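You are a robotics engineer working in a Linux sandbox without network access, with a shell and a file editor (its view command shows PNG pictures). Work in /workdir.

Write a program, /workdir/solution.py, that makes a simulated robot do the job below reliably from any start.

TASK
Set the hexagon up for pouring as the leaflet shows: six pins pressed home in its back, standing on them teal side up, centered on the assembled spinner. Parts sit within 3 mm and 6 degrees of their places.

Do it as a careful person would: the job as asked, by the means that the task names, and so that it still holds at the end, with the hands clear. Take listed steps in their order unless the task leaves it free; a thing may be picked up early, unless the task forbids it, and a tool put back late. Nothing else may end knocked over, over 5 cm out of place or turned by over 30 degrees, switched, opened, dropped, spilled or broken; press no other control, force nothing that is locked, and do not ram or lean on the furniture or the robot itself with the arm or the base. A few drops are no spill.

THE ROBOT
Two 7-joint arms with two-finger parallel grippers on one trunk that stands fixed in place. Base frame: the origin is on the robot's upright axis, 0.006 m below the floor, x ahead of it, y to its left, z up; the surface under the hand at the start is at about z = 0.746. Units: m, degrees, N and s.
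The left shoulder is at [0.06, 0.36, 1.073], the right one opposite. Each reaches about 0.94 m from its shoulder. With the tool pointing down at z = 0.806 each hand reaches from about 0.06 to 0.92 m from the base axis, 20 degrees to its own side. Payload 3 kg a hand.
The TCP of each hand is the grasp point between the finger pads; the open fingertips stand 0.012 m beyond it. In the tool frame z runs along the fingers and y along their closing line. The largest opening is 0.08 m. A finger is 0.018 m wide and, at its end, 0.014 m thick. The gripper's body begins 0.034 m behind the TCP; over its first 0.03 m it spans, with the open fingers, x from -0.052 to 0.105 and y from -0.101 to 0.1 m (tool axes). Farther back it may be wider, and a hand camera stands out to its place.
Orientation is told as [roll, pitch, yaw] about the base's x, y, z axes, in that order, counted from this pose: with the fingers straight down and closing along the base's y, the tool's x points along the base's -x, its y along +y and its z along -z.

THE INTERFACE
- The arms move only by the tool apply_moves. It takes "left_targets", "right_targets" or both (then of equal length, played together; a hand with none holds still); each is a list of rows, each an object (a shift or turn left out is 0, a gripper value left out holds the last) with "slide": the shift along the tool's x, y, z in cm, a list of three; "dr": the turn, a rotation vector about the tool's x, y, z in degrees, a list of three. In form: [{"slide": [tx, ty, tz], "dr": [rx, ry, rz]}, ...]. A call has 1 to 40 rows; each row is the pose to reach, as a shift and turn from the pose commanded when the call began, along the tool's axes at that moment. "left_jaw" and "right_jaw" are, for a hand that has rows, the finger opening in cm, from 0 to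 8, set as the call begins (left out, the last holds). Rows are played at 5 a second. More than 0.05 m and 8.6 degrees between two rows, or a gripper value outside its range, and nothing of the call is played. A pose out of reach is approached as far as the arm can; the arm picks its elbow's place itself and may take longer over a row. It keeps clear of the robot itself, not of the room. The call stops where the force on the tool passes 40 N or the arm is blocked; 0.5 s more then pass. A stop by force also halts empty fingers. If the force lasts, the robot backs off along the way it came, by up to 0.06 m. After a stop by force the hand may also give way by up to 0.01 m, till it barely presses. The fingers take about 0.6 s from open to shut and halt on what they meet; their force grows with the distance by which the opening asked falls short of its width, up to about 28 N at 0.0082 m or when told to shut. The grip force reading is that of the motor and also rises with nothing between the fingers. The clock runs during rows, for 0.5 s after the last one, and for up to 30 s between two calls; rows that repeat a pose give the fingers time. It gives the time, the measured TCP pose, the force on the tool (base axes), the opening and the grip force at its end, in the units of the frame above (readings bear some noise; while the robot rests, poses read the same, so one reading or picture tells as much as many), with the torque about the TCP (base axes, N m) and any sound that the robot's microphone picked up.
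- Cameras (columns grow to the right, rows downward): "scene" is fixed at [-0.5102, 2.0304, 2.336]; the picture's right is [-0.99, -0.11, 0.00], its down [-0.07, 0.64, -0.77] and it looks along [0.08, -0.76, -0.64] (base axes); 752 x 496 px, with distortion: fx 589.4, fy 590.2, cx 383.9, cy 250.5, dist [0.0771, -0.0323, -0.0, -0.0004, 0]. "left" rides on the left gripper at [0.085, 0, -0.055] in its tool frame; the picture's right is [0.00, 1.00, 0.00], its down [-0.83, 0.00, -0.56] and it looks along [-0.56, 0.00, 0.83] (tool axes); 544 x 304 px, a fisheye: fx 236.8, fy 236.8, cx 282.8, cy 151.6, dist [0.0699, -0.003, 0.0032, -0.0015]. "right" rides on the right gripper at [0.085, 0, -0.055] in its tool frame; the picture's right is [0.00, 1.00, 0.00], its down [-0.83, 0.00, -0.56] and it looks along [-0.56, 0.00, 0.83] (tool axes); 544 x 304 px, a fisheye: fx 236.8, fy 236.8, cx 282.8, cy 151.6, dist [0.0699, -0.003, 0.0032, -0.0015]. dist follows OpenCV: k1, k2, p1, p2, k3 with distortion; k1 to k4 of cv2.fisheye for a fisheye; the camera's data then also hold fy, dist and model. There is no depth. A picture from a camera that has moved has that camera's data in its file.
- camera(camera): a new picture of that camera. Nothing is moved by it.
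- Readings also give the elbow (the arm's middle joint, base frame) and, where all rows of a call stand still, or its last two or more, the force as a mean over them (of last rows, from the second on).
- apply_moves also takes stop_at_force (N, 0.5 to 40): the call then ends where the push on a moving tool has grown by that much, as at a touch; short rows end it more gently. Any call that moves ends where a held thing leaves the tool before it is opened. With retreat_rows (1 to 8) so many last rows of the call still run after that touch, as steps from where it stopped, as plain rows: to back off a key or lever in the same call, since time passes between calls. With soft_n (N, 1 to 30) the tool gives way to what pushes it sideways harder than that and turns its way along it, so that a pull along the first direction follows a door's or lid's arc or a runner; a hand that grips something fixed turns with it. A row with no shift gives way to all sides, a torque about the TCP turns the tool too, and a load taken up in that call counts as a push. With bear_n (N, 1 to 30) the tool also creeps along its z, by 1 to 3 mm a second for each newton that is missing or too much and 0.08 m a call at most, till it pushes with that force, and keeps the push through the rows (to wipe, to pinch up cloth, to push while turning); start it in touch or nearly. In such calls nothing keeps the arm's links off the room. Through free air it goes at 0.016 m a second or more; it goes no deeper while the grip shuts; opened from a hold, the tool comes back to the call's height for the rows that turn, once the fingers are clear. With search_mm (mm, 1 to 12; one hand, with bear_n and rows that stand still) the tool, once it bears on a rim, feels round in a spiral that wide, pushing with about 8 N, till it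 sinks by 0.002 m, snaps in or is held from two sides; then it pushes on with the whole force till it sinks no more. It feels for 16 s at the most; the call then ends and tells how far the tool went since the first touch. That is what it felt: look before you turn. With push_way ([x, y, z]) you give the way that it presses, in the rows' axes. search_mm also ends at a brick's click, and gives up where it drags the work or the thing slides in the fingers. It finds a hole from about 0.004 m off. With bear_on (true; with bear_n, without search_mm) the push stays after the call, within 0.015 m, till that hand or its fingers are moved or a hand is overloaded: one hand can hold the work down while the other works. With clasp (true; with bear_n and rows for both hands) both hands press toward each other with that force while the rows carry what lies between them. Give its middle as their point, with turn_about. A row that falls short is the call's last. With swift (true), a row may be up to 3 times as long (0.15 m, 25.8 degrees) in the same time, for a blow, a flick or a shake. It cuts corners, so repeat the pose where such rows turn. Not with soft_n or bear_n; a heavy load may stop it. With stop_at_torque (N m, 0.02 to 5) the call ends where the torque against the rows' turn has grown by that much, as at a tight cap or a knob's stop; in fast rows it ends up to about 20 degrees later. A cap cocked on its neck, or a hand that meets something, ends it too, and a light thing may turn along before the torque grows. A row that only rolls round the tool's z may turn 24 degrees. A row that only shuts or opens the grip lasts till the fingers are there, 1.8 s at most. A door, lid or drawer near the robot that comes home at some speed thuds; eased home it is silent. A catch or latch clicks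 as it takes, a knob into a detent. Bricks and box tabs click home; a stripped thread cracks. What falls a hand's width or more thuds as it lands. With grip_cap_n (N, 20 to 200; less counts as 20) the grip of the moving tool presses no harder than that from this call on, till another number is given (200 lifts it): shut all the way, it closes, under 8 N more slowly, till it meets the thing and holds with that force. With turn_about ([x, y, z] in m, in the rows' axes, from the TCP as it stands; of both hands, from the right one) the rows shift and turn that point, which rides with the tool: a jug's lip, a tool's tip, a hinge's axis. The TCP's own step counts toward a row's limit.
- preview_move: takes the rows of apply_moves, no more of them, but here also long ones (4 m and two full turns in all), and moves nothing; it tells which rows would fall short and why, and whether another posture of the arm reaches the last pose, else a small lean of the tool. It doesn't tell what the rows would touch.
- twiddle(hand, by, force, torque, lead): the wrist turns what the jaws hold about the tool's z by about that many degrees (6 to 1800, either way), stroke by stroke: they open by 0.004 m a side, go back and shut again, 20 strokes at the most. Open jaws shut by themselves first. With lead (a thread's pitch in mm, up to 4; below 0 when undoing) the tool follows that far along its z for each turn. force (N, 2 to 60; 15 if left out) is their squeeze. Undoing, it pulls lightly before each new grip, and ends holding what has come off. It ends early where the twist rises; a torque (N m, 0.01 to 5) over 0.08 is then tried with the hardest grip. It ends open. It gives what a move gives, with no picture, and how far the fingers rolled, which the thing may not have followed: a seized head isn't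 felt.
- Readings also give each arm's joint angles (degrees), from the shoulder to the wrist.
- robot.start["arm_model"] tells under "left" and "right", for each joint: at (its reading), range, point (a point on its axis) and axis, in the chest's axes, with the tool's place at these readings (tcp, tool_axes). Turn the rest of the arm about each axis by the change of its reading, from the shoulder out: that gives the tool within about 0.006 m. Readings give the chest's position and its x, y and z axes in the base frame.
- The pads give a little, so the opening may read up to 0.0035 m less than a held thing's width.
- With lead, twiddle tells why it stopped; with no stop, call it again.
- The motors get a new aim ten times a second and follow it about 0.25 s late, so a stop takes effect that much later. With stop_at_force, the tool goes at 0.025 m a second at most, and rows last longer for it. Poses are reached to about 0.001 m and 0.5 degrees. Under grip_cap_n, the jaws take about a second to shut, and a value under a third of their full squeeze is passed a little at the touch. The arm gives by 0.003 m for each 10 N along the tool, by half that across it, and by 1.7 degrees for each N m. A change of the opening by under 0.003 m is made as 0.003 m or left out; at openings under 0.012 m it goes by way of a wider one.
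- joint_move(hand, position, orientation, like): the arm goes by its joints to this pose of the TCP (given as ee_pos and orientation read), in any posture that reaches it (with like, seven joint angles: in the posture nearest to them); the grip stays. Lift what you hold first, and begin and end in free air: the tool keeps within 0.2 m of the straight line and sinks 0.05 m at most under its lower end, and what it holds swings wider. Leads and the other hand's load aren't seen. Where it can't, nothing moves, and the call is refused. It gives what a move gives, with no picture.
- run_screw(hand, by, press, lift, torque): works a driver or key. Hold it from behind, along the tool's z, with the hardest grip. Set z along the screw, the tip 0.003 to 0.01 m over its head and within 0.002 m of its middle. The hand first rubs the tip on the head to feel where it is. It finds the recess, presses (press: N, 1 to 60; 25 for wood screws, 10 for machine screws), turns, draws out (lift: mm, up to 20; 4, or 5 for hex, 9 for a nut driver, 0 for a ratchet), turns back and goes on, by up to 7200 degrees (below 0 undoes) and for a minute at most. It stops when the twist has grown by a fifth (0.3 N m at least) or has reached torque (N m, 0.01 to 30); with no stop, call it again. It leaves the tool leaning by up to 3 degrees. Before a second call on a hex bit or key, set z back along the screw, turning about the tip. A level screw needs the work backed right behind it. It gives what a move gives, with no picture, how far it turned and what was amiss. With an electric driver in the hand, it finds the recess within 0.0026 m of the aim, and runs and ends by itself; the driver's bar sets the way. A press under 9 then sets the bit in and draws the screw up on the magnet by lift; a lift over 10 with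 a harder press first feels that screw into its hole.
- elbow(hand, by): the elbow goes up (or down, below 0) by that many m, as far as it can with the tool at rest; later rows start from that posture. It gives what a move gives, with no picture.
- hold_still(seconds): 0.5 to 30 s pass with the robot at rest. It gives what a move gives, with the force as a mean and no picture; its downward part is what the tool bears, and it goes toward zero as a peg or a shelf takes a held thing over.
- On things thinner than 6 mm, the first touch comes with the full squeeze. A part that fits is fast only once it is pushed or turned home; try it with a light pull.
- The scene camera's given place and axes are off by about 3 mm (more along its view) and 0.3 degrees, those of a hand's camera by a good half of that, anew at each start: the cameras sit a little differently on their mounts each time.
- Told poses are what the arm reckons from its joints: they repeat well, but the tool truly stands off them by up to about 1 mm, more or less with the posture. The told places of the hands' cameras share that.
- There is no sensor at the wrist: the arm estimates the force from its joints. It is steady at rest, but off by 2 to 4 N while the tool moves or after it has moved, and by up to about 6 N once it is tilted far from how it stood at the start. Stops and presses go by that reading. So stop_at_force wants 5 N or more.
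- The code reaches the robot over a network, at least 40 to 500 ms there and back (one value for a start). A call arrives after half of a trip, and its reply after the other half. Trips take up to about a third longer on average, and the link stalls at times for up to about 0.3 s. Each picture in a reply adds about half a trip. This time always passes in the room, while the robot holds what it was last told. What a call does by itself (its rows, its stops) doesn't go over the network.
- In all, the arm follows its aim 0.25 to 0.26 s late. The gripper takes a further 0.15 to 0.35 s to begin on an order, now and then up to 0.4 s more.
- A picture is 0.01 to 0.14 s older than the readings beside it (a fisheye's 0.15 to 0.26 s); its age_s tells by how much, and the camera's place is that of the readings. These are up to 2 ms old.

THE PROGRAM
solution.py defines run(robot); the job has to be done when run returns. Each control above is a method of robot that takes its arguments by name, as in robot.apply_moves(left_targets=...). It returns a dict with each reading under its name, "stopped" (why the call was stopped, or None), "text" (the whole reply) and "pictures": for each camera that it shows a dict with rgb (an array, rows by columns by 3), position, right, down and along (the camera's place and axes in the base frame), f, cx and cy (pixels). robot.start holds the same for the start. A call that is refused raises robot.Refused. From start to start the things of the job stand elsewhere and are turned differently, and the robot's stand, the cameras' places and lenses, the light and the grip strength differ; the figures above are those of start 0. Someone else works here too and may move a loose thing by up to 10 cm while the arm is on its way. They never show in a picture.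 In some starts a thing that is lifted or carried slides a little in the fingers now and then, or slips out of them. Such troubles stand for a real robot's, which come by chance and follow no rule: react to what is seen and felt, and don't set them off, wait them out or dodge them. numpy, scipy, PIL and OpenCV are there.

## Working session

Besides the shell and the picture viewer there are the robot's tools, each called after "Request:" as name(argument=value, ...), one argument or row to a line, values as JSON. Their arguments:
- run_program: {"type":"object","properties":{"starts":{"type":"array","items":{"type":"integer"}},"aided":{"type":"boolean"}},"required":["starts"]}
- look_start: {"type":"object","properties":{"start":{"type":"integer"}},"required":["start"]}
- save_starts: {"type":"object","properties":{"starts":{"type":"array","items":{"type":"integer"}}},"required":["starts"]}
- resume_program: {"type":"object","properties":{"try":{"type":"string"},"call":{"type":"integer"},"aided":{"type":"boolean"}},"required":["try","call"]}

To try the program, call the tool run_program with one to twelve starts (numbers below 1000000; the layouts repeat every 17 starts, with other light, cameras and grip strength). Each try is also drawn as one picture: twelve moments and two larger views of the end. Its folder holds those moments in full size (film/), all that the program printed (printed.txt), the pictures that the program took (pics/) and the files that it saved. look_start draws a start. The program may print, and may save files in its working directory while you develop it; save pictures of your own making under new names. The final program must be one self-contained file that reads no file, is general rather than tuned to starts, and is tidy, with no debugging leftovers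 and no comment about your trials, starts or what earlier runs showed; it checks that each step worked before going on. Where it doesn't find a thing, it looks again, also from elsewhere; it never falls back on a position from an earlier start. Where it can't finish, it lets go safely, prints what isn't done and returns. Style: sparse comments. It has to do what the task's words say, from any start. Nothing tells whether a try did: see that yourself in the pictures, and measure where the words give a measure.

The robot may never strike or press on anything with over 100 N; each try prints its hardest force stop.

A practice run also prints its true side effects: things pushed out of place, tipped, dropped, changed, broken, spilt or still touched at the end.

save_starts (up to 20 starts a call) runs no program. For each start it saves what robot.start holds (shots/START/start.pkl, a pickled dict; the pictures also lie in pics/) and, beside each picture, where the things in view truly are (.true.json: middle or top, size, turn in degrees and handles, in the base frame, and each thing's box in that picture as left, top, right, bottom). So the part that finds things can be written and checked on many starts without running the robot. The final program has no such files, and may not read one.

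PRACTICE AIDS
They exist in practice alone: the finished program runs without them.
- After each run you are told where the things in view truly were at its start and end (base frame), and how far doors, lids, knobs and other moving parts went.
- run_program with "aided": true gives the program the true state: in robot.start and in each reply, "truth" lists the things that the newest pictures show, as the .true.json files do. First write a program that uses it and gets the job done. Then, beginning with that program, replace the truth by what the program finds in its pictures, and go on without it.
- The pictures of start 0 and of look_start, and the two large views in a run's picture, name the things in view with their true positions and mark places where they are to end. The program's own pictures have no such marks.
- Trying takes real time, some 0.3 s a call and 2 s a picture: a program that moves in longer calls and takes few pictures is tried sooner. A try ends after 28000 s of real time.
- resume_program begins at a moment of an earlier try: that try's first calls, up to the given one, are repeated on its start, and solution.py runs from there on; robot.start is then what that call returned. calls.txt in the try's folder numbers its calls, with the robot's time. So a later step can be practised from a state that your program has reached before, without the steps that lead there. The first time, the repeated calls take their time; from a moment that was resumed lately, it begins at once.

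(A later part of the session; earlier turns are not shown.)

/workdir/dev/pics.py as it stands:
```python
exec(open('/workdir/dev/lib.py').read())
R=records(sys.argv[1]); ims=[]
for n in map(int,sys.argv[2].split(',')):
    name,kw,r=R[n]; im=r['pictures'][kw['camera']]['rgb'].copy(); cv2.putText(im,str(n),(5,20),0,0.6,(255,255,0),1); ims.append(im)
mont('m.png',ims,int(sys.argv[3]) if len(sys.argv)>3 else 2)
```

```bash
cd /workdir && sed -n '/^    def pick/,$p' src/e_bench.py && python3 dev/pics.py runs/055_start444 321,323 && sed -n 1,62p runs/055_start444/log.txt | cut -c1-190
```

```text
    def pick(self, hand, pose, opening, widths, depth=0.016, name=None, squeeze=0.0):
        """Comes down on a thing and shuts the jaws, which have to end between two widths."""
        p, R = pose
        before = p - depth * R[:, 2]
        self.work_with(hand)
        self.failed_grips.append(pose)
        self.fly(hand, before + 0.02 * UP, R, opening, under=0.005, rest=2 * bool(name))
        if name:
            seen = self.parts[name].fitted([self.rig.look(hand)], (6, 4, 3, 2))
            log("last look", name, np.round((seen.p - self.parts[name].p) / MM, 1), round(seen.share, 2))
            if seen.share < 0.42 or apart(seen.p, self.parts[name].p) > 2.5 * MM:
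                raise Trouble(f"the {name} has moved")
        self.go_exactly(hand, before, R, step=0.012)
        if self.lower(hand, p) > 3 * MM:
            raise Trouble("something is in the way of the fingers")
        if not widths[0] <= self.shut(hand, lambda: self.put_down(hand, pose), squeeze) <= widths[1]:
            raise Trouble("the fingers did not get a proper hold")
        self.failed_grips.pop()

    def shut(self, hand, put_back, squeeze=0.0):
        """Grips; put_back is the way to be rid of the load should something go wrong."""
        self.held[hand], self.widths[hand] = put_back, self.rig.grip(hand, squeeze)
        log("gripped", hand, self.widths[hand])
        return self.widths[hand]

    def holds(self, hand):
        wide = self.rig.opening(hand) > 0.7 * self.widths[hand] - 0.6 * MM
        return self.held[hand] is not None and wide and self.rig.squeeze(hand) > 6

    def release(self, hand, opening):
        self.ease(hand)
        self.rig.grip(hand, opening, rows=4)
        self.held[hand] = None

    def put_down(self, hand, pose, under=0.03):
        p, R = pose
        if apart(self.rig.aim[hand][0], p) > 0.004 or angle_between(self.rig.aim[hand][1], R) > 4:
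            self.fly(hand, p + UP * 0.02, R, under=under, rest=0)
        self.lower(hand, p, force=6)
        self.release(hand, min(0.08, max(0.012, self.rig.opening(hand) + 0.018)))
        self.step_by(hand, UP * 0.04, step=0.02, rest=0)

    def let_go(self, hand, right_here):
        self.ease(hand)
        (p, R), put_back = self.rig.aim[hand], self.held[hand]
        if self.holds(hand):
            self.put_down(hand, (at_height(p, self.top), R)) if right_here else put_back()
        self.held[hand] = None
        p, R = self.rig.aim[hand]
        if put_back and not all(self.filled):
            self.expect_pin(p)
        if p[2] < self.top + 0.12 or apart(p, self.rig.aim[other(hand)][0]) < 0.25:
            self.rig.move(hand, p - 0.04 * R[:, 2], step=0.02, rest=0)
        self.park(hand)

    def clear_hands(self):
        """Puts back what the hands hold, and takes them out of the way."""
        busy = sorted(HANDS, key=self.holds)
        for attempt in range(4):
            for hand in list(busy):
                with suppress(Trouble, self.rig.robot.Refused):
                    self.let_go(hand, right_here=attempt > 1)
                    busy.remove(hand)

    # -- looking

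    def look_from(self, hand, p, R, jaw=0.08):
        """Takes a picture from a pose, or from one nearer to the shoulder if that is out of reach or too tight."""
        self.work_with(hand)
        jaw = None if self.held[hand] else jaw
        for _ in range(30):
            p = eased(hand, p, R)
            if abs(wrist_turn(hand, p, R)) > 150:
                R = turn(UP, -10 * np.sign(wrist_turn(hand, p, R))) @ R
            elif self.hand_clearance([(p, R)], 0.08)[0] < 20:
                p = p + 0.012 * unit(at_height(SHOULDER[hand] - p, 0)) + 0.005 * UP
            else:
                break
        self.fly(hand, p, R, jaw, under=0, rest=2)
        return self.rig.look(hand)

    def look_at(self, hand, c, distance=0.22, turns=(35, -35), slant=14):
        """Pictures of a place with the hand turned in these ways, or more so where the arm is too short."""
        views = []
        for a in turns:
            yaws = bearing(c - SHOULDER[hand]) + SIDE[hand] * np.copysign(np.maximum(abs(a), (0, 60, 85)), a)
            poses = [eye(c, distance, yaw, slant) for yaw in yaws]
            views.append(self.look_from(hand, *min(poses, key=lambda pose: max(span(hand, *pose), 0.69))))
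        return views

    def overview(self):
        """Pictures of the whole table from both hands, from a little elsewhere each time."""
        shift = vec(0.04, 0.05, 0) * (0, 1, -1)[self.surveys % 3]
        self.surveys += 1
        views = []
        for x, slant in ((0.42, 0), (0.66, 8)):
            poses = {h: eye(vec(x, 0.3 * SIDE[h], self.top) + shift, 0.42, 0, slant) for h in HANDS}
            paths = {h: self.rig.line(h, *poses[h]) + [poses[h]] * 2 for h in HANDS}
            if self.rig.play(paths, {h: None if self.held[h] else 0.08 for h in HANDS}):
                raise Trouble("the hands were stopped on their way to look")
            views += [self.rig.look(h) for h in HANDS]
        return views

    def search(self, name, views, taken=(), **doubts):
        shape = SHAPES[name]
        guess = Plan(views, self.top + shape.level * MM * self.scale).search(shape, self.scale, taken)
        part = guess.fitted(views, **doubts)
        return part if guess.share > 0.4 and part.share > 0.4 else None

    def find_parts(self, views, rise):
        taken = []
        for name, r in (("board", 0), ("platter", 0.11), ("hexagon", 0.1), ("disc", 0.07), ("foot", 0.07)):
            part = self.search(name, views, taken=taken, rise=rise)
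            if part is None:
                raise Trouble(f"the {name} is not to be seen")
            self.parts[name] = part
            taken.append((part.p, r))

    def survey(self):
        """Finds the kit, its size and the board's height, and how the cameras sit."""
        for hand in HANDS:
            self.step_by(hand, UP * max(0.0, 0.98 - self.rig.aim[hand][0][2]), rest=0)
        views = self.overview()
        plans = [Plan(views, z) for z in (0.752, 0.761, 0.77, 0.779)]
        guesses = [plan.search(SHAPES["platter"], k) for plan in plans for k in (0.93, 0.97, 1.01, 1.05)]
        platter = max(guesses, key=lambda part: part.share).fitted(views, (5, 4, 3, 2, 2), rise=10, scale=0.05)
        self.top, self.scale = platter.at([0, 0, -PLATTER_FLOOR])[2], platter.scale
        self.find_parts(views, rise=2)
        found = []
        for hand, name in (("left", "platter"), ("right", "hexagon")):
            for _ in range(3):
                c = self.parts[name].p
                close = self.look_at(hand, c, 0.22, (80, 0, -80, -160), 24)
                part = self.search(name, close, rise=3) or self.parts[name]
                self.rig.mount[hand], part = calibrate(close, part)
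                if part.share > 0.6 and apart(part.p, c) < 0.05:
                    break
                self.parts[name] = part
            else:
                raise Trouble(f"the {name} can't be measured")
            found.append((part.at([0, 0, -part.shape.level])[2], part.scale))
        self.top, self.scale = np.mean(found, 0)
        for view in views:
            view.remount(self.rig.mount[view.hand])
        self.find_parts(views, rise=0.01)
        self.note_spots(views + close)

    def teal_middle(self, views):
        """The middle of a large teal patch on the table, or None."""
        grid = self.parts["board"].at(np.mgrid[-560:561:8, -290:260:8, 50:51].reshape(3, -1).T)
        patches = []
        for view in views:
            uv, solid = view.project(grid), cv2.erode(view.teal.astype(np.uint8), np.ones((19, 19), np.uint8))
            patches.append(grid[view.sees(uv) & (sample(solid, uv[None])[0] > 0)])
        points = max(patches, key=len)
        log("teal", [len(p) for p in patches])
        return middle_of_most(points) if len(points) > 60 else None

    def guesses(self, name, views):
        known = self.parts[name]
        if name == "face":
            c = self.teal_middle(views)
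            if c is None:
                return []
            found = [Plan(views, self.top + h).search(known.shape, self.scale) for h in (0.03, 0.057, 0.084)]
            near = sorted((part for part in found if apart(part.p, c) < 0.07), key=lambda part: -part.share)
            return near[:1] + [Part(known.shape, c, turn(UP, a), self.scale) for a in (0, 15, 30, 45)]
        taken = [(part.p, 0.04) for key, part in self.parts.items()
                 if {key, name} == {"foot", "disc"} and apart(part.p, known.p) > 0.03]
        heights = [*(self.top + known.shape.level * MM * self.scale + vec(-0.012, 0, 0.015, 0.03, 0.05)), known.p[2]]
        found = [Plan(views, z).search(known.shape, self.scale, taken, self.parts["board"]) for z in heights]
        spun = [Part(known.shape, known.p, turn(UP, a), self.scale) for a in known.shape.yaws[::3]]
        return [max(found, key=lambda part: part.share)] + spun

    def hunt(self, name, views):
        """Looks for a part that has gone from its place and may lie higher, lower or aslant."""
        guesses = self.guesses(name, views)
        if not guesses:
            return None
        best = guesses[0].fitted(views)
        leans = [np.eye(3)] + [turn(heading(a), lean) for lean in (12, 28) for a in range(0, 360, 45)]
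        for S, guess in product(leans, guesses):
            if best.share > 0.85:
                break
            fit = guess.turned(S, guess.p).fitted(views, (14, 12, 9, 6, 4, 3, 2), rise=12, tilt=8)
            best = fit if fit.share > best.share + 0.08 else best
        log("hunt", name, round(guesses[0].share, 2), round(best.share, 2), best.p, round(tilt_of(best.R[:, 2]), 1))
        return best if best.share > 0.4 else None

    def refind(self, name, hand, slant=14, **doubts):
        """Measures a part from close by; looks farther if it is not where it was."""
        known = first = self.parts[name]
        for attempt in range(4):
            views = self.look_at(hand, known.p, turns=(35, -35) if attempt < 2 else (70, 0, -70), slant=slant)
            part = known.measured(views, **doubts)
            log("refind", name, np.round((part.p - known.p) / MM, 1), round(tilt_of(part.R[:, 2]), 1), round(part.share, 2))
            found = None if part.share > 0.85 else self.hunt(name, views)
            if found and found.share > part.share:
                part = found.measured(views, **doubts)
            if part.share > 0.65 and apart(part.p, known.p) < 0.03:
                self.parts[name] = part
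                return part, views
            if attempt or part.share < 0.65:
                self.park(hand)
                found = self.hunt(name, self.overview()) or found
            self.parts[name] = known = found or first
            if tilt_of(known.R[:, 2]) > 2 or abs(known.p[2] - first.p[2]) > 2 * MM:
                doubts = dict(rise=5, tilt=4)
        self.parts[name] = first
        raise Trouble(f"the {name} can't be found")

    def expect_pin(self, p):
        self.pins.insert(0, Pin(at_height(p, self.top + PIN_R * MM), UP, self.scale, miss=None))

    def note_spots(self, views, reach=np.inf, near=ORIGIN):
        """Lists red spots that no known pin accounts for as pins to be looked at."""
        board, panel = self.parts["board"], self.parts["hexagon"]
        for view in sorted(views, key=lambda v: v.p[2]):
            known = [pin.c for pin in self.pins] + list(panel.at(HOLE_PLACES[self.filled] + UP * HEAD / 2))
            for c in red_spots(view, self.top + 0.009):
                ray = unit(c - view.p)
                new = all(norm(np.cross(k - view.p, ray)) > 0.016 for k in known)
                if new and on_table(board, c) and apart(c, near) < reach:
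                    self.pins.append(Pin(c, UP, self.scale, miss=None))
[27 60s] CHECKPOINT survey
[31 76s] refind hexagon [ 1.1  0.3 -0.2] 0.0 0.98
[31 76s] shift [ 0.6318 -0.2816  0.7722] [ 0.598  -0.2773  0.7724] 0 4 6 [0, 1, 2, 3, 4, 5]
[33 81s] last look hexagon [ 1.  -0.5  0.3] 0.97
[36 88s] gripped right 0.0154
[45 108s] refind hexagon [-1.2  0.1 -0.2] 0.0 0.99
[51 121s] examined left [ 0.5579 -0.0821  0.7651] (array([ 0.5551, -0.0793,  0.7629]), array([ 0.9912, -0.132 ,  0.    ]), np.float64(0.01))
[56 135s] gripped left 0.0003
[64 153s] handover [-1.1 -0.5  1.4] [ 0. -0.  1.] 0.05
[68 161s] gripped right 0.012
[75 184s] hover [-0.4 -0.4 -0.6] [0.03 0.02 1.  ] 0.01 hex [-0.1  0.5  0.8] 1.0
[78 189s] short 2.7 [-3.  -1.   5.1]
[85 199s]    push 9.0 -1.6 [-3.5 -0.6 15.1] 1
[93 211s] examined right [ 0.4157 -0.341   0.7651] (array([ 0.419 , -0.3482,  0.7629]), array([-0.3624,  0.932 ,  0.    ]), np.float64(0.02))
[98 222s] gripped right 0.0115
[111 252s] examined left [ 0.6233 -0.0668  0.7631] (array([ 0.627 , -0.0689,  0.7629]), array([-0.7874,  0.6165,  0.    ]), np.float64(0.01))
[116 264s] gripped left 0.0003
[121 277s]    stopped: stopped in row 1 (left hand): the held thing left the tool; the commanded pose is now the measured one
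[121 277s] TROUBLE the right hand was stopped: stopped in row 1 (left hand): the held thing left the tool; the commanded pose is now the measured one
[132 306s] CHECKPOINT trouble132
[136 314s] refind hexagon [ 1.  -0.9 -1. ] 0.0 0.96
[136 314s]   hole [ 0.7 -0.1  7.2] 0.8 0.03
[141 326s] examined left [ 0.6129 -0.0572  0.7631] (array([ 0.6237, -0.0784,  0.7629]), array([ 0.0106, -0.9999,  0.    ]), np.float64(0.01))
[146 338s] gripped left 0.0123
[156 358s] examined left [ 0.6233 -0.0668  0.7631] (array([ 0.6243, -0.0682,  0.7629]), array([-0.8555,  0.5178,  0.    ]), np.float64(0.01))
[161 371s] gripped left 0.0003
[169 388s] handover [-1.1  0.1  1.2] [ 0.01 -0.    1.  ] 0.06
[173 396s] gripped right 0.0123
[179 413s]    stopped: stopped in row 10 (right hand): the held thing left the tool; the commanded pose is now the measured one
[179 413s] TROUBLE the right hand was stopped: stopped in row 10 (right hand): the held thing left the tool; the commanded pose is now the measured one
[184 424s] CHECKPOINT trouble184
[188 432s] refind hexagon [-0.   0.2 -0.2] 0.0 0.98
[188 432s]   hole [ 0.2 -0.1  8. ] 0.3 0.02
[192 437s] examined right [ 0.6323 -0.1715  0.7631] (array([ 0.6097, -0.1845,  0.7629]), array([0.9903, 0.1393, 0.    ]), np.float64(0.06))
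[197 450s] gripped right 0.0146
[209 478s] examined left [ 0.6233 -0.0668  0.7631] (array([ 0.624 , -0.0677,  0.7629]), array([0.788 , 0.6157, 0.    ]), np.float64(0.01))
[214 488s] gripped left 0.0003
[222 505s] handover [-0.9 -0.1  0.7] [0.01 0.01 1.  ] 0.05
[226 513s] gripped right 0.0118
[233 533s] hover [-0.7  0.5  0.6] [-0.03 -0.    1.  ] 0.01 hex [-0.1 -0.1  0.8] 1.0
[236 539s]    stopped: stopped in row 4 (right hand): the force on the tool changed by as much as was asked; the commanded pose now lies on the row's line, as far along as t
[236 539s] short 3.0 [-1.   0.5  1.6]
[240 544s]    push 4.5 0.7 [-2.1 -0.4 12.1] 1
[250 566s] examined left [ 0.4215 -0.1831  0.7651] (array([ 0.4356, -0.1904,  0.7757]), array([-0., -0., -1.]), np.float64(0.01))
[255 581s] examined right [ 0.4356 -0.1904  0.7757] (array([ 0.4347, -0.1906,  0.7757]), array([-0., -0., -1.]), np.float64(0.02))
[260 593s] gripped right 0.0123
[263 597s] hover [-0.2  0.4 -0.8] [-0.04  0.02  1.  ] 0.02 hex [ 2.1  0.3 -0.2] 0.98
[266 603s]    stopped: stopped in row 4 (right hand): the force on the tool changed by as much as was asked; the commanded pose now lies on the row's line, as far along as t
[266 603s] short 2.5 [-0.4 -0.4  1.8]
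[270 609s]    push 4.5 0.2 [-1.5 -0.2 10.5] 1
[279 628s] examined left [ 0.3953 -0.2675  0.7651] (array([ 0.3866, -0.2776,  0.7629]), array([-0.851 , -0.5252,  0.    ]), np.float64(0.01))
[284 644s] gripped left 0.0003
[292 664s] handover [-0.6 -0.5  0.3] [-0.  0.  1.] 0.05
[295 670s] gripped right 0.0118
[302 691s] hover [-1.3  0.5  2.8] [-0.07 -0.12  0.99] 0.14 hex [ 1.5  1.4 -0. ] 0.97
[304 693s] hover [-0.5 -0.5 -1.2] [-0.1  -0.05  0.99] 0.02 hex [ 1.2  1.5 -0.1] 0.97
[307 699s] short 2.0 [-1.1  0.2  4.9]
[315 710s]    push 10.5 -3.1 [-6.6 -1.6 20.8] 1
[323 722s] examined right [ 0.4173 -0.2675  0.7706] (array([ 0.4154, -0.2647,  0.7757]), array([-0., -0., -1.]), np.float64(0.03))
[328 734s]    stopped: stopped in row 1 (right hand): the force on the tool passed its limit at 61 N (the readings are from after the stop); the commanded pose is now the me
[329 736s] gripped right 0.0115
[332 741s] hover [-1.   0.5  1.4] [-0.03 -0.04  1.  ] 0.03 hex [2.8 0.2 0.2] 0.89
```

View /workdir/m.png

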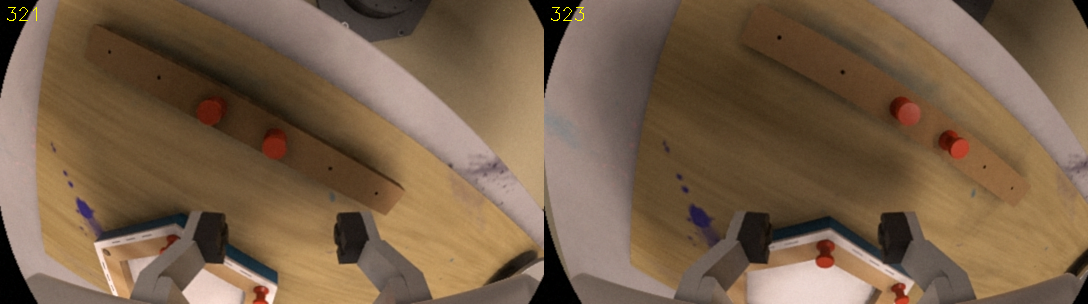

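```bash
cd /workdir && cat src/f_pins.py
```

```text
# ---------------------------------------------------------------- getting the pins

TIPS = 12 * MM
GRIP_DEPTH = 14.5


def yaws_of(hand, p, step=30):
    """Turns about the upright, from the middle of the wrist's range outward."""
    offsets = np.array(sorted(range(-150, 151, step), key=abs))
    return bearing(p - SHOULDER[hand]) - 45 * SIDE[hand] + offsets, np.abs(offsets)


def pin_views(bench, hand, c):
    """Two close pictures of a pin, from where nothing hides it."""
    def eyes(yaw):
        p, R = eye(c, 0.13, yaw, 12)
        return [(p + d * R[:, 1], R) for d in (0.04, -0.04)]

    def openness(yaw):
        sight = [c + t * (p + R @ CAMERA_AT - c) for p, R in eyes(yaw) for t in np.arange(0.06, 0.5, 0.04)]
        strain = max(apart(p, eased(hand, p, R)) for p, R in eyes(yaw))
        return min(bench.clearance(np.array(sight), 0, ["pins"]), 8) - 300 * strain

    yaws = bearing(c - SHOULDER[hand]) + SIDE[hand] * vec(0, -45, 45, -90, 90, -135) + (0, 25, -25)[bench.searches % 3]
    return [bench.look_from(hand, *pose, jaw=0.05) for pose in eyes(max(yaws, key=openness))]


def over_rack(bench, c, margin=5):
    off = np.abs(bench.parts["board"].local(c) - RACK_AT)
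    return off[0] < RACK_HALF[0] and off[1] < margin


def hole_under(bench, c):
    gaps = np.linalg.norm((bench.parts["hexagon"].local(c) - HOLE_PLACES)[:, :2], axis=1)
    return gaps.argmin() if gaps.min() < 5 else None


def as_it_rests(bench, pin):
    """Rounds a measured pin to the way that pins stand or lie, where it is close to that."""
    mm, ground = MM * pin.scale, bench.ground(pin.c)
    c, n = pin.c + 0.8 * MM * UP, pin.n
    if tilt_of(n) < 30 and (over_rack(bench, c) or hole_under(bench, c) is not None):
        n = -n * np.sign(n[2])
    if tilt_of(n) < 12 and abs(c[2] - ground - 8 * mm) < 3 * mm:
        c, n = at_height(c, ground + 8 * mm), UP * np.sign(n[2])
    elif tilt_of(n) > 81 and abs(c[2] - ground - 6.8 * mm) < 4.5 * mm:
        c, n = at_height(c, ground + 6.8 * mm), at_height(n, 0)
    return Pin(c, n, pin.scale, pin.miss)


def examine(bench, hand, near):
    """Measures the pins round a place; returns the one at that place, if there is one."""
    views = pin_views(bench, hand, near)
    bench.pins = [pin for pin in bench.pins if apart(pin.c, near) > 0.055]
    bench.note_spots(views, 0.15, near)
    spots = sorted((pin for pin in bench.pins if apart(pin.c, near) <= 0.055), key=lambda pin: apart(pin.c, near))
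    bench.pins = [pin for pin in bench.pins if pin not in spots]
    for spot in spots or [Pin(near, UP, bench.scale)]:
        pin = find_pin(views, spot.c, bench.scale)
        if pin is None or pin.miss > 0.3 or abs(pin.c[2] - bench.top - 0.025) > 0.04:
            if apart(spot.c, near) > 0.02:
                bench.pins.append(spot)
            continue
        pin, hole = as_it_rests(bench, pin), hole_under(bench, pin.c)
        if hole is not None and pin.n[2] < -0.9:
            bench.filled[hole] = True
        elif all(norm(pin.c - known.c) > 0.008 for known in bench.pins):
            bench.pins.append(pin)
    close = [pin for pin in bench.pins if pin.miss is not None and apart(pin.c, near) < 0.035]
    return min(close, key=lambda pin: apart(pin.c, near), default=None)


def in_tool(pin, pose, squared=True):
    """The pin in a tool's frame; jaws that shut on it square it between them."""
    p, R = pose
    flat = vec(1, not squared, 1)
    return Pin((pin.c - p) @ R * flat, pin.n @ R * flat, pin.scale)


def in_room(pin, pose):
    p, R = pose
    return Pin(p + R @ pin.c, R @ pin.n, pin.scale)


def needle_grip(bench, pin):
    """Where the left hand can pinch the needle of a pin that lies or stands on its head."""
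    if pin.n[2] > 0.9:
        yaws, costs = yaws_of("left", pin.c)
        poses = [(pin.at(HEAD + 1) + TIPS * UP, down(yaw)) for yaw in yaws]
        return bench.best_pose("left", poses, 0.012, [pin], 0.003 * costs)[0]
    if abs(pin.n[2]) > 0.2:
        return None
    R = axes(-UP, pin.n)
    p = at_height(pin.at(HEAD) + 10.5 * MM * R[:, 0], pin.at(HEAD + 4)[2] - 6.8 * MM * pin.scale + TIPS + 1.6 * MM)
    return bench.best_pose("left", [(p, R)], 0.012, [pin])[0]


def body_grip(bench, hand, pin):
    """The best way to take a pin by its head: (pose, opening), or None.

    The needle would stick in a pad, so a grip on the head's two ends stays beside it.
    """
    z = max(bench.ground(pin.c) + 1.6 * MM, pin.c[2] - 5.2 * MM) + TIPS
    grips = []
    for spin in range(0, 360, 15):
        R = down(bearing(pin.n) + spin)
        along = abs(pin.n @ R[:, 1])
        if along > 0.55 and spin % 180 != 90:
            continue
        shifts = vec(11.8, -11.8) if along > 0.55 else vec(0, 3, -3, 6, -6)
        opening = np.ptp(pin.extremes()[:-1] @ R[:, 1]) + 5 * MM
        costs = 3 * along * abs(pin.n @ R[:, 0]) + 0.18 * np.abs(shifts) + 0.002 * abs(wrist_turn(hand, pin.c, R))
        poses = [(at_height(pin.c + d * MM * R[:, 0], z), R) for d in shifts]
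        pose, score = bench.best_pose(hand, poses, opening, [pin], costs)
        grips += [(score, pose, opening)] * (pose is not None)
    return max(grips, key=lambda grip: grip[0])[1:] if grips else None


def lay_out(bench, hand, pin, grip):
    """Carries a pin to an open place and lays it so that the left hand can get at its needle."""
    (p, R), opening = grip
    bench.pick(hand, (p, R), opening, (0.005, 0.022))
    bench.pins.remove(pin)
    spot = bench.open_spot()
    rise = max(bench.top + 0.8 * MM - pin.extremes()[:, 2].min(), bench.top + 1.6 * MM + TIPS - p[2])
    spins = [turn(UP, a) for a in range(0, 360, 15)]
    poses = [(at_height(spot, pin.c[2] + rise) + S @ (p - pin.c), S @ R) for S in spins]
    costs = [0.02 * max(60.0, abs(wrist_turn("left", spot, down(bearing(-S @ pin.n))))) + 0.003 * angle_between(S, spins[0])
             for S in spins]
    pose = bench.best_pose(hand, poses, opening, costs=np.array(costs))[0]
    if pose is None:
        raise Trouble("there is no room to lay a pin")
    bench.step_by(hand, 0.03 * UP, step=0.015, rest=0)
    bench.put_down(hand, pose, under=0.01)
    bench.expect_pin(spot)


def square_up(bench, hand, pin):
    """Pushes a pin that the fingers can't get round from its open side, until it lies along what blocks it."""
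    c = at_height(pin.c, bench.ground(pin.c) + TIPS + 2 * MM)
    ways = heading(np.arange(0, 360, 10))
    poses = [(c + 15.6 * MM * way + 4 * MM * UP, axes(-UP, side * way)) for way in ways for side in (1, -1)]
    pose = bench.best_pose(hand, poses, 0, [pin], 0.005 * wrist_turns(hand, poses), enough=20)[0]
    if pose:
        p = at_height(pose[0], c[2])
        start = p + 0.013 * unit(p - c)
        bench.fly(hand, start + 0.025 * UP, pose[1], jaw=0, under=0)
        if bench.lower(hand, start) < 3 * MM:
            bench.lower(hand, p)
        bench.go(hand, [(start + 0.025 * UP, pose[1])], step=0.01, rest=0)


def lay_aside(bench):
    """Lets a pin that the right hand holds by its head topple on an open place."""
    spot = bench.open_spot()
    bench.put_down("right", (spot + UP * 0.024, down(yaws_of("right", spot)[0][0])))


def hand_over(bench, held):
    """The right hand takes the head of the pin that the left one holds by its needle."""
    rig = bench.rig
    lean = (90 + np.degrees(np.arctan2(-held.n[2], held.n[0]))) / 2
    giving, R = rpy(0, -lean, -90), rpy(0, -lean, 90)
    spot = bench.open_spot()
    for height in np.arange(0.06, 0.2, 0.01):
        c = spot + height * UP
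        poses = [(c - giving @ held.c, giving)] + [(c + R @ vec(0, y, -0.04), R) for y in (0.035, -0.035)]
        if bench.hand_clearance(poses + [(c, R)], 0.06).min() > 45:
            break
    bench.fly("left", at_height(spot, rig.aim["left"][0][2]), down(-90), under=0.005, rest=0)
    bench.fly("left", *poses[0], under=0.005, rest=2)
    pin = in_room(held, rig.pose("left"))
    bench.fly("right", c - 0.13 * R[:, 2], R, 0.06, rest=0)
    views = []
    for pose in poses[1:]:
        bench.go("right", [pose], rest=2)
        views.append(rig.look("right"))
    for _ in range(2):
        patches = [Patch(view, pin.c) for view in views]
        if not all(patch.shows_pin for patch in patches):
            raise Trouble("the pin is not in the left hand")
        pin = refine_pin(patches, pin, [3 * MM] * 3 + [0.1] * 2)
    log("handover", np.round((pin.c - c) @ R / MM, 1), np.round(pin.n @ R, 2), round(pin.miss, 2))
    if pin.miss > 0.4 or norm(pin.c - c) > 0.01 or pin.n @ R[:, 2] < 0.9:
        raise Trouble("the pin sits badly in the left hand")
    if pin.n @ R[:, 2] < np.cos(np.radians(7)):
        R = axes(pin.n, R[:, 0])
    p = pin.c + R[:, 2] * ((GRIP_DEPTH - HEAD / 2) * MM * pin.scale - TIPS)
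    bench.go_exactly("right", p - 0.022 * R[:, 2], R, jaw=0.024, rest=2)
    bench.step_by("right", 0.022 * R[:, 2], step=0.006)
    if not 0.008 < bench.shut("right", lambda: lay_aside(bench)) < 0.016:
        bench.release("right", 0.024)
        raise Trouble("the right hand missed the pin's head")
    bench.release("left", 0.012)
    bench.step_by("left", 0.01 * R[:, 2] - 0.06 * giving[:, 2], step=0.025, rest=0)
    bench.park("left")
    return in_tool(Pin(pin.c, R[:, 2], pin.scale), (p, R))


def hands_for(bench, c):
    hands = HANDS[::-1] if over_rack(bench, c, 10) else HANDS
    return [hand for hand in hands if span(hand, c, DOWNWARD) < 0.68] or [nearer_hand(c)]


def secure_pins(bench):
    """Takes pins away from the board's edge, where the least jolt would roll them off."""
    board = bench.parts["board"]
    for c in sorted((pin.c for pin in bench.pins), key=lambda c: abs(inside_board(board, c) - 5)):
        hand = hands_for(bench, c)[0]
        pin = examine(bench, hand, c) if abs(inside_board(board, c) - 5) < 11 else None
        if pin: log("brink", inside_board(board, c), inside_board(board, pin.c))
        on_edge = pin and pin.c[2] > bench.top + 4 * MM and min(inside_board(board, pin.at(a)) for a in (2, 15)) < 6
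        grip = on_edge and body_grip(bench, hand, pin)
        if grip:
            lay_out(bench, hand, pin, grip)


def fetch_pin(bench):
    """Works on the next loose pin; returns how it sits in the right hand once it is there, needle outward."""
    near = bench.pins[0].c
    hands = hands_for(bench, near)
    for hand in hands:
        pin = examine(bench, hand, near)
        log("examined", hand, near, None if pin is None else (pin.c, pin.n, round(pin.miss, 2)))
        if pin is None:
            return None
        near = pin.c
        if pin.n[2] < -0.9:
            yaws, costs = yaws_of("right", near)
            poses = [(pin.at(GRIP_DEPTH) - TIPS * pin.n, axes(pin.n, -heading(yaw))) for yaw in yaws]
            pose = bench.best_pose("right", [(p + MM * UP, R) for p, R in poses], 0.022, [pin], 0.003 * costs)[0]
            if hand == "right" and pose:
                bench.pick(hand, pose, 0.022, (0.008, 0.016), depth=0.02)
                bench.pins.remove(pin)
                bench.step_by(hand, -0.03 * pin.n, step=0.01, rest=0)
                bench.held[hand] = lambda: lay_aside(bench)
                return in_tool(pin, pose)
            continue
        pose = needle_grip(bench, pin)
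        if pose and hand == "left":
            bench.pick(hand, pose, 0.012, (-0.004, 0.003))
            bench.pins.remove(pin)
            bench.step_by(hand, 0.03 * UP, step=0.015, rest=0)
            return hand_over(bench, in_tool(pin, pose))
        grip = None if pose and hand != hands[-1] else body_grip(bench, hand, pin)
        if grip:
            return lay_out(bench, hand, pin, grip)
    bench.pins.remove(pin)
    bench.pins.append(pin)
    if pin.n[2] > -0.9:
        square_up(bench, hand, pin)
    return None


def look_for_pins(bench):
    """Looks over the board and the table round it from close above."""
    bench.searches += 1
    if bench.searches > 9:
        raise Trouble("a pin can't be found")
    board, shift = bench.parts["board"], 35.0 * (0, 1, -1)[bench.searches % 3]
    for u, v in ((360, -130), (360, 80), (130, 80), (130, -130), (-100, -130), (-100, 80), (-330, -40)):
        c = board.at([u + shift, v, 0])
        bench.note_spots(bench.look_at(nearer_hand(c), c, 0.26, (shift,), 8))


# ---------------------------------------------------------------- setting the pins

def pressing_pose(bench, hole):
    yaws, costs = yaws_of("right", hole)
    poses = [(hole + UP * (TIPS + 2 * MM), down(yaw)) for yaw in yaws]
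    return bench.best_pose("right", poses, 0.022, ["hexagon", "pins"], 0.02 * costs, enough=15)[0]


def usable_holes(bench, panel):
    """The holes that have the board under them and that the right hand gets at."""
    holes = panel.at(HOLE_PLACES)
    inside = inside_board(bench.parts["board"], holes)
    return [i for i in range(6) if inside[i] > 5 and pressing_pose(bench, holes[i]) is not None]


def bar_grips(panel):
    """Poses that pinch one of the frame's bars from above."""
    return [(panel.at(way * (APOTHEM + RECESS) / 2 - 8.5 * UP) + TIPS * panel.R[:, 2],
             axes(-panel.R[:, 2], panel.R @ np.cross(way, side * UP))) for way in BAR_WAYS for side in (1, -1)]


def pin_grips(panel):
    """Poses that take the hexagon by a seated pin. A pinch on its soft frame would squeeze the pins out."""
    return [(panel.at(hole + (HEAD - GRIP_DEPTH) * UP) + TIPS * panel.R[:, 2],
             panel.R @ axes(-UP, np.cross(hole, side * UP))) for hole in HOLE_PLACES for side in (1, -1)]


BY_BAR = dict(opening=0.038, widths=(0.01, 0.029), squeeze=0.011)
BY_PIN = dict(opening=0.024, widths=(0.008, 0.016), depth=0.02)


def hexagon_places(bench, wanted, least):
    """Free places for the hexagon, those first where most of the wanted holes are usable."""
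    panel, board, foot = (bench.parts[name] for name in ("hexagon", "board", "foot"))
    outline = np.vstack([polygon(hexagon(a), 6, 0)[0] for a in (APOTHEM, 60, 35, 12)]) - (THICK - 3) * UP
    places = board.at(np.mgrid[-370:371:10, -110:111:10, THICK:THICK + 1].reshape(3, -1).T)
    crowding = (0.225 - np.linalg.norm((places - foot.p)[:, :2], axis=1)).clip(0)
    options = []
    for spin in range(-180, 180, 15):
        R = turn(UP, bearing(panel.R[:, 0]) + spin)
        holes, body = (places[:, None] + points @ R.T * MM * bench.scale for points in (HOLE_PLACES, outline))
        backed = inside_board(board, holes) > 10
        near = np.linalg.norm((holes - SHOULDER["right"])[..., :2], axis=2) < 0.76
        count = (backed & near)[:, wanted].sum(1)
        costs = np.linalg.norm(places - panel.p, axis=1) + 3 * crowding + 3e-4 * abs(spin) - 0.03 * backed.sum(1) - count
        good = np.flatnonzero(count >= least)
        good = good[bench.clearance(body[good], 0, ["hexagon"]) > 6]
        options += [(costs[i], Part(panel.shape, places[i], R, bench.scale)) for i in good]
    return [goal for _, goal in sorted(options, key=lambda option: option[0])]


def shift_hexagon(bench, wanted):
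    """Moves the hexagon if that makes all wanted holes usable, or if none is; tells whether it did."""
    def usable(place):
        return len(set(wanted) & set(usable_holes(bench, place)))

    panel = bench.parts["hexagon"]
    if usable(panel) == len(wanted):
        return False
    least = len(wanted) if usable(panel) else 1
    grips_of, hold = (pin_grips, BY_PIN) if any(bench.filled) else (bar_grips, BY_BAR)
    offered = np.repeat(bench.filled, 2) | (hold is BY_BAR)
    for goal in hexagon_places(bench, wanted, least)[:300]:
        grips = [(start, end) for start, end, there in zip(grips_of(panel), grips_of(goal), offered) if there]
        scores = [min(bench.best_pose("right", [pose], hold["opening"], ["hexagon"], enough=10)[1] for pose in pair)
                  - 0.005 * wrist_turns("right", pair).max() for pair in grips]
        with_margin = Part(goal.shape, goal.p, goal.R, 1.05 * goal.scale)
        if max(scores) > -np.inf and usable(with_margin) >= least:
            start, end = grips[int(np.argmax(scores))]
            log("shift", panel.p, goal.p, round(angle_between(panel.R, goal.R)), usable(panel), usable(goal), wanted)
            bench.pick("right", start, name="hexagon", **hold)
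            way = [(p + height * UP, R) for (p, R), height in ((start, 0.05), (end, 0.05), (end, 0.012))]
            bench.go("right", way, step=0.015, about=panel.in_tool(start).p)
            bench.parts["hexagon"] = goal
            bench.put_down("right", end)
            return True
    return False


def standing_pins(views, panel):
    """For each hole, the pin that the pictures show in it, or None."""
    pins = []
    for hole in HOLE_PLACES:
        pin = Pin(panel.at(hole + UP * HEAD / 2), -panel.R[:, 2], panel.scale)
        patches = [patch for patch in (Patch(view, pin.c) for view in views) if patch.shows_pin]
        pin = refine_pin(patches, pin, [1.5 * MM] * 3 + [0.1] * 2) if len(patches) > 1 else None
        free = pin and pin.miss > 0.05 and find_pin(views, pin.c, pin.scale)
        pin = free if free and free.miss < 0.5 * pin.miss else pin
        if pin: log("  hole", np.round(panel.local(pin.c) - hole, 1), round(tilt_of(pin.n), 1), round(pin.miss, 2))
        upright = pin and pin.miss < 0.5 and tilt_of(pin.n) < 25 and apart(panel.local(pin.c), hole) < 5
        pins.append(pin if upright else None)
    return pins


def check_hexagon(bench):
    panel, views = bench.refind("hexagon", "right")
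    pins = standing_pins(views, panel)
    if any(was and not pin for was, pin in zip(bench.filled, pins)):
        again = standing_pins(bench.look_at("right", panel.p, 0.2, (75, 0, -75), 22), panel)
        pins = [first or second for first, second in zip(pins, again)]
    for hole, was, pin in zip(HOLE_PLACES, bench.filled, pins):
        if was and not pin:
            bench.expect_pin(panel.at(hole))
    bench.filled = [pin is not None for pin in pins]
    return pins


def push(bench, p):
    """Presses the right hand down toward p, harder step by step, until a pin snaps in or the push is firm."""
    rig = bench.rig
    for depth in np.arange(0, 14, 1.5) * MM:
        stopped = rig.move("right", p - depth * UP, step=0.002)
        proud = rig.pose("right")[0][2] - p[2]
        if stopped or rig.heard("snap") or rig.force("right")[2] > 29 or proud + depth > 12.5 * MM:
            break
    log("   push", round(depth / MM, 1), round(proud / MM, 1), rig.force("right"), rig.heard("snap"))
    return proud


def press_pin(bench, i):
    """Presses on a pin's head with shut fingertips."""
    head = bench.parts["hexagon"].at(HOLE_PLACES[i] + HEAD * UP)
    pose = pressing_pose(bench, head - HEAD * MM * UP)
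    if pose is None:
        raise Trouble("a pin can't be got at to press it")
    bench.fly("right", head + (TIPS + 0.02) * UP, pose[1], jaw=0, under=0, rest=0)
    bench.go_exactly("right", head + (TIPS + 0.009) * UP, pose[1], step=0.01)
    bench.lower("right", head + (TIPS - 0.004) * UP)
    log("touch", i, round((bench.rig.pose("right")[0][2] - TIPS - head[2]) / MM, 1), bench.rig.force("right"))
    push(bench, head + (TIPS - 0.004) * UP)
    log("pressed", i, bench.rig.force("right"), "snap" in bench.rig.reply["text"])
    bench.go("right", [(head + (TIPS + 0.02) * UP, pose[1])], step=0.012, rest=0)


def settle_pin(bench, i):
    """Presses again on a pin that did not snap in; if it still doesn't, takes it out to start afresh."""
    snaps = bench.rig.snaps
    for attempt in range(3):
        before = bench.parts["hexagon"]
        if bench.rig.snaps > snaps or not check_hexagon(bench)[i] or apart(bench.parts["hexagon"].p, before.p) > 0.01:
            return
        if attempt < 2:
            press_pin(bench, i)
    panel = bench.parts["hexagon"]
    pose = pressing_pose(bench, panel.at(HOLE_PLACES[i]))
    if pose:
        bench.pick("right", pose, **BY_PIN)
        bench.step_by("right", 0.02 * UP, step=0.005, rest=2)
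        still = panel.fitted([bench.rig.look("right")], (4, 3, 2, 2))
        log("pulled", i, round(still.share, 2), np.round((still.p - panel.p) / MM, 1))
        if still.share < 0.55 or apart(still.p, panel.p) > 0.004:
            bench.rig.snaps += 1
            return bench.put_down("right", pose)
        bench.filled[i] = False
        lay_aside(bench)
        bench.expect_pin(bench.rig.aim["right"][0])


def insert(bench, gripped):
    rig, held = bench.rig, gripped
    for _ in range(5):
        panel = bench.parts["hexagon"]
        empty = [i for i in usable_holes(bench, panel) if not bench.filled[i]]
        if not empty:
            raise Trouble("no empty hole can be got at")
        i = min(empty, key=lambda i: any(apart(pin.c, panel.at(HOLE_PLACES[i])) < 0.02 for pin in bench.pins))
        hole = panel.at(HOLE_PLACES[i])
        R = pressing_pose(bench, hole)[1] @ axes(held.n, vec(1, 0, 0)).T
        bench.fly("right", hole - R @ held.at(HEAD + NEEDLE) + 0.02 * UP, R, under=0.015, rest=2)
        view = rig.look("right")
        expected = in_room(held, view.tool)
        patch = Patch(view, expected.c, 20 * MM)
        if not patch.shows_pin or rig.opening("right") < 0.007:
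            raise Trouble("the pin is not in the right hand")
        pin, seen = refine_pin([patch], expected, [MM, MM, 3 * MM, 0.2, 0.2]), panel.fitted([view], (4, 3, 2, 2))
        log("hover", np.round((pin.c - expected.c) @ R / MM, 1), np.round(pin.n @ R, 2), round(pin.miss, 2), "hex", np.round((seen.at(HOLE_PLACES[i]) - hole) / MM, 1), round(seen.share, 2))
        if seen.share < 0.55 or apart(seen.p, panel.p) > 0.008:
            check_hexagon(bench)
            continue
        if norm(pin.c - expected.c) > 2.5 * MM or pin.n @ expected.n < np.cos(np.radians(10)):
            held = in_tool(pin, view.tool, squared=False)
            if (held.c - gripped.c)[2] > 4.5 * MM or held.n @ gripped.n < np.cos(np.radians(15)):
                raise Trouble("the pin has slid in the fingers")
            continue
        bench.parts["hexagon"], hole, snaps = seen, seen.at(HOLE_PLACES[i]), rig.snaps
        hover = hole - R @ held.at(HEAD + NEEDLE) + 0.003 * UP
        home = hover - (3 + NEEDLE * bench.scale) * MM * UP
        bench.go_exactly("right", hover, R, step=0.008)
        short = bench.lower("right", home + 3 * MM * UP)
        log("short", round(short / MM, 1), rig.force("right"))
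        if short < 5.7 * MM and (push(bench, home) < 5 * MM or rig.snaps > snaps):
            bench.filled[i], bench.held["right"] = True, lambda: bench.release("right", 0.024)
            rig.move("right", at_height(rig.pose("right")[0], max(rig.pose("right")[0][2], home[2])), step=0.005)
            bench.release("right", 0.024)
            bench.step_by("right", 0.03 * UP, step=0.015, rest=0)
            return settle_pin(bench, i) if rig.snaps == snaps else None
        bench.go("right", [(hover + 0.017 * UP, R)], step=0.008)
        check_hexagon(bench)
    raise Trouble("the pin did not go into its hole")


def press_home(bench):
    """Presses on the pins, the proudest first, until all six have snapped in."""
    pins = check_hexagon(bench)
    for i in sorted((i for i in usable_holes(bench, bench.parts["hexagon"]) if pins[i]), key=lambda i: -pins[i].c[2]):
        if bench.rig.snaps < sum(bench.filled):
            press_pin(bench, i)


def set_pins(bench):
    if not any(bench.filled):
        secure_pins(bench)
    check_hexagon(bench)
    for _ in range(30):
        unsure = list(range(6)) * (bench.rig.snaps < 6)
        if shift_hexagon(bench, [i for i in range(6) if not bench.filled[i]] or unsure):
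            check_hexagon(bench)
        elif all(bench.filled):
            bench.pins = []
            if unsure:
                press_home(bench)
            if all(check_hexagon(bench)):
                bench.rig.snaps = 6
                return
        elif not bench.pins:
            look_for_pins(bench)
        else:
            held = fetch_pin(bench)
            if held:
                insert(bench, held)
    raise Trouble("not all six pins are home")
```

```bash
cd /workdir && grep -H "passed its limit" runs/04[0-9]_*/log.txt runs/05*/log.txt | sed -E 's/runs\/([^\/]*)\/log.txt:\[([0-9]+) [^]]*\].*row ([0-9]+) \((.*) hand\).* at ([0-9]+) N.*/\5 \1 \2 \4/' | sort -rn > /tmp/stops.txt; wc -l /tmp/stops.txt; head -40 /tmp/stops.txt | tr '\n' ';'; ls runs/04[0-9]_*/rec.pkl runs/05*/rec.pkl | wc -l
```

```text
20 /tmp/stops.txt
61 055_start444 328 right;40 055_start450 471 right;40 055_start448 254 right;40 055_start445 320 right;40 055_start10 281 right;40 054_start442 359 right;40 054_start437 225 right;40 054_start436 194 right;40 054_start436 107 left;40 054_start433 216 right;40 051_start429 217 right;40 051_start428 438 right;40 051_start425 152 right;40 049_start415 323 right;40 049_start411 342 left;40 047_start407 327 left;40 047_start405 281 right;40 046_start149 201 left;40 043_start351 140 right;40 043_start338 213 left;89
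```

```bash
cd /workdir && grep -n "STILT\b.*=\|^APOTHEM\|THICK.*=" src/c_kit.py src/d_pins.py | head; sed -n '/^def hand_points/,/^class Bench/p' src/e_bench.py; sed -n '/^    def solids/,/^    def hand_clearance/p' src/e_bench.py; cat dev/lib.py; cat dev/go.sh; cat dev/mk.sh; cat dev/ex40.py
```

```text
src/c_kit.py:6:APOTHEM, BORDER, RECESS, RECESS_DEEP, THICK, HOLES, STILT = 85.0, 77.8, 60.0, 12.0, 16.3, 83.4, 15.6
src/c_kit.py:10:BOARD_HALF, BOARD_THICK = vec(426, 164.5, 0), 8.0
def hand_points(opening):
    """Points on the hand, in the tool's frame, each with the room in mm that it wants beside it."""
    half = opening / MM / 2
    fingers = [(x, side * (half + y * thick), z, 0) for side in (-1, 1) for z, thick in ((12, 14), (-3, 15), (-18, 21))
               for x in (-9, -3, 3, 9) for y in (0, 0.5, 1)]
    body = [(x, y, z, 10) for x in (-18, 18) for y in np.linspace(-95, 95, 10) for z in (-34, -90)]
    rest = [(x, y, z, 15) for x, z in ((-48, -44), (-48, -82), (55, -45), (92, -47), (95, -75)) for y in (-20, 20)]
    wrist = [(55 * x, 55 * y, z, 15) for x, y, _ in heading(np.arange(0, 360, 60)) for z in (-130, -220)]
    points = np.array(fingers + body + rest + wrist)
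    return points[:, :3] * MM, points[:, 3]


class Bench:
    def solids(self, P, skip=()):
        """For each thing, in mm: how far the points are beside it, and how far over its top."""
        board = self.parts["board"].local(P)
        u, v, h = np.moveaxis(board, -1, 0)
        yield -1e3 + 0 * h, h + BOARD_THICK
        yield (np.abs(board) - BOARD_HALF)[..., :2].max(-1), h
        yield (np.abs(board - RACK_AT) - RACK_HALF)[..., :2].max(-1), h - RACK_AT[2]
        yield np.hypot(u - PEG_AT[0], v - PEG_AT[1]) - 8, h - PEG_AT[2]
        yield np.maximum(LEAFLET_FROM + 0.3 * h - v, np.abs(u) - 300), h - 280
        yield np.maximum(u - CLOTH_FROM + 0.5 * h, -40 - v), h - 125
        for name in set(self.parts) - {"board", *skip}:
            q = self.parts[name].local(P)
            if name == "hexagon":
                out = (q @ BAR_WAYS.T).max(-1)
                yield np.maximum(out - APOTHEM, RECESS - out), q[..., 2]
                yield out - APOTHEM, q[..., 2] + RECESS_DEEP
                for hole in HOLE_PLACES[self.filled]:
                    yield np.linalg.norm((q - hole)[..., :2], axis=-1) - PIN_R, q[..., 2] - HEAD
            if name == "face":
                yield (q @ BAR_WAYS.T).max(-1) - APOTHEM, q[..., 2]
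            radius = np.hypot(q[..., 0], q[..., 1])
            if name == "platter":
                yield np.maximum(radius - PLATTER_R, PLATTER_R - PLATTER_WALL - radius), q[..., 2] - PLATTER_RIM
            for r, top in TIERS.get(name, ()):
                yield radius - r, q[..., 2] - top
        for pin in () if "pins" in skip else self.pins:
            if pin not in skip:
                for c, r, top in pin.outline():
                    yield np.linalg.norm((P - c)[..., :2], axis=-1) / MM - r, (P[..., 2] - top) / MM

    def clearance(self, P, room=0, skip=()):
        """The least gap in mm between a set of points and the things; a gap in height counts threefold."""
        return np.min([np.maximum(beside - room, 3 * over).min(-1) for beside, over in self.solids(P, skip)], 0)

    def hand_clearance(self, poses, opening, skip=()):
import sys,pickle,glob,os,time,json
for f in sorted(glob.glob('/workdir/src/*.py')): exec(compile(open(f).read(),f,'exec'))
def records(d):
    f=open(d+'/rec.pkl','rb'); out=[]
    while True:
        try: name,kw,r=pickle.load(f)
        except (EOFError,pickle.UnpicklingError): return out
        if isinstance(r,dict) and r.get('pictures'):
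            for p in r['pictures'].values(): p['rgb']=cv2.imdecode(p['rgb'],1)
        out.append((name,kw,r))
def views(d,mount=None):
    out=[]; last=None
    for n,(name,kw,r) in enumerate(records(d)):
        if isinstance(r,dict) and 'left_ee_pos' in r: last=r
        if name=='camera' and kw['camera']!='scene':
            h=kw['camera']; v=View(r['pictures'][h],np.zeros(6) if mount is None else mount[h])
            v.hand=h; v.tool=(vec(*last[h+'_ee_pos']),rpy(*last[h+'_orientation'])); v.opening=last[h+'_opening']; v.truth=r.get('truth',[]); v.n=n
            if 'mask_fingers' in globals(): mask_fingers(v)
            out.append(v)
    return out
def truth(V,name):
    for v in V:
        for t in v.truth:
            if t['name'].endswith(name) and 'centre' in t: return t
def save(f,im): cv2.imwrite(f,np.ascontiguousarray(np.clip(im,0,255).astype(np.uint8)[:,:,::-1]))
def mont(f,ims,cols):
    ims=[np.dstack([i]*3) if i.ndim==2 else i for i in ims]
    h=max(i.shape[0] for i in ims); w=max(i.shape[1] for i in ims); M=np.zeros((h*(-(-len(ims)//cols)),w*cols,3))
    for k,i in enumerate(ims): M[h*(k//cols):h*(k//cols)+i.shape[0],w*(k%cols):w*(k%cols)+i.shape[1]]=i
    save(f,M)
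def crop(v,P,r=30,z=5,im=None):
    uv=v.project(P); a=(np.arange(2*r*z)+.5)/z-r; A,B=np.meshgrid(a+uv[0],a+uv[1])
    return cv2.remap(v.rgb if im is None else im.astype(np.float32),A.astype(np.float32),B.astype(np.float32),cv2.INTER_CUBIC)
np.set_printoptions(suppress=True,linewidth=200,precision=3)
def state(d,tag):
    s=pickle.load(open(f'{d}/state_{tag}.pkl','rb')); s['parts']={n:Part(SHAPES[v[0]],*v[1:]) for n,v in s['parts'].items()}; return s
def draw(v,parts,z=2):
    im=cv2.resize(v.rgb,None,fx=z,fy=z,interpolation=cv2.INTER_CUBIC)
    for P,col in zip(parts,[(255,0,0),(0,255,0),(255,255,0),(255,0,255)]):
        for u in v.project(P.edges()[0] if isinstance(P,Part) else P): cv2.circle(im,tuple(np.round((u+.5)*z-.5).astype(int).tolist()),1,col,-1)
    return im
def log(*a): print(*a)
def offline(d,tag):
    class Rb: start=records(d)[0][2]; Refused=KeyError
    b=Bench(Rb); s=state(d,tag); b.rig.mount=s.pop('mount'); s['pins']=[Pin(*p) for p in s['pins']]; b.__dict__.update(s); return b
def cooked(r):
    p=dict(r['pic']); p['rgb']=cv2.imdecode(p['rgb'],1); v=View(p,r['mount']); v.hand,v.tool,v.opening,v.truth,v.n=r['hand'],r['tool'],r['opening'],r['truth'],r['n']; mask_fingers(v); return v
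# usage: sh dev/go.sh STATEFILE FIRSTSTEP MAXCALLS "PLAN"
sh /workdir/dev/mk.sh ex19 $1; echo "FIRST=$2; MAXCALLS=$3; PLAN=${4:-dict()}" >> /workdir/solution.py
# usage: sh dev/mk.sh exN STATEFILE
cd /workdir; sh dev/build.sh $1; echo "BLOB='$(base64 -w0 $2)'" >> solution.py

def run(robot):
    global REC,LIMIT
    REC=Recorder(robot); bench=Bench(REC); restore(bench,BLOB); LIMIT=400
    try:
        work(bench,list(STEPS)[4:])
        for k,d in ((0,5),(1,4),(2,4),(0,9)):
            face=bench.parts['face']; far=sorted(BAR_WAYS@face.R.T,key=lambda s:-s@bench.parts['board'].R[:,1])[k]
            log('SHOVE',far,d); nudge(bench,face,-far*d*MM,0)
            q=nudging_pose(bench,nearer_hand(face.p),face,unit(at_height(far,0))); log('lean',q and round(tilt_of(q[1][:,2])))
            centre_hexagon(bench)
        bench.clear_hands()
    except Exception: log(_tb.format_exc())
```

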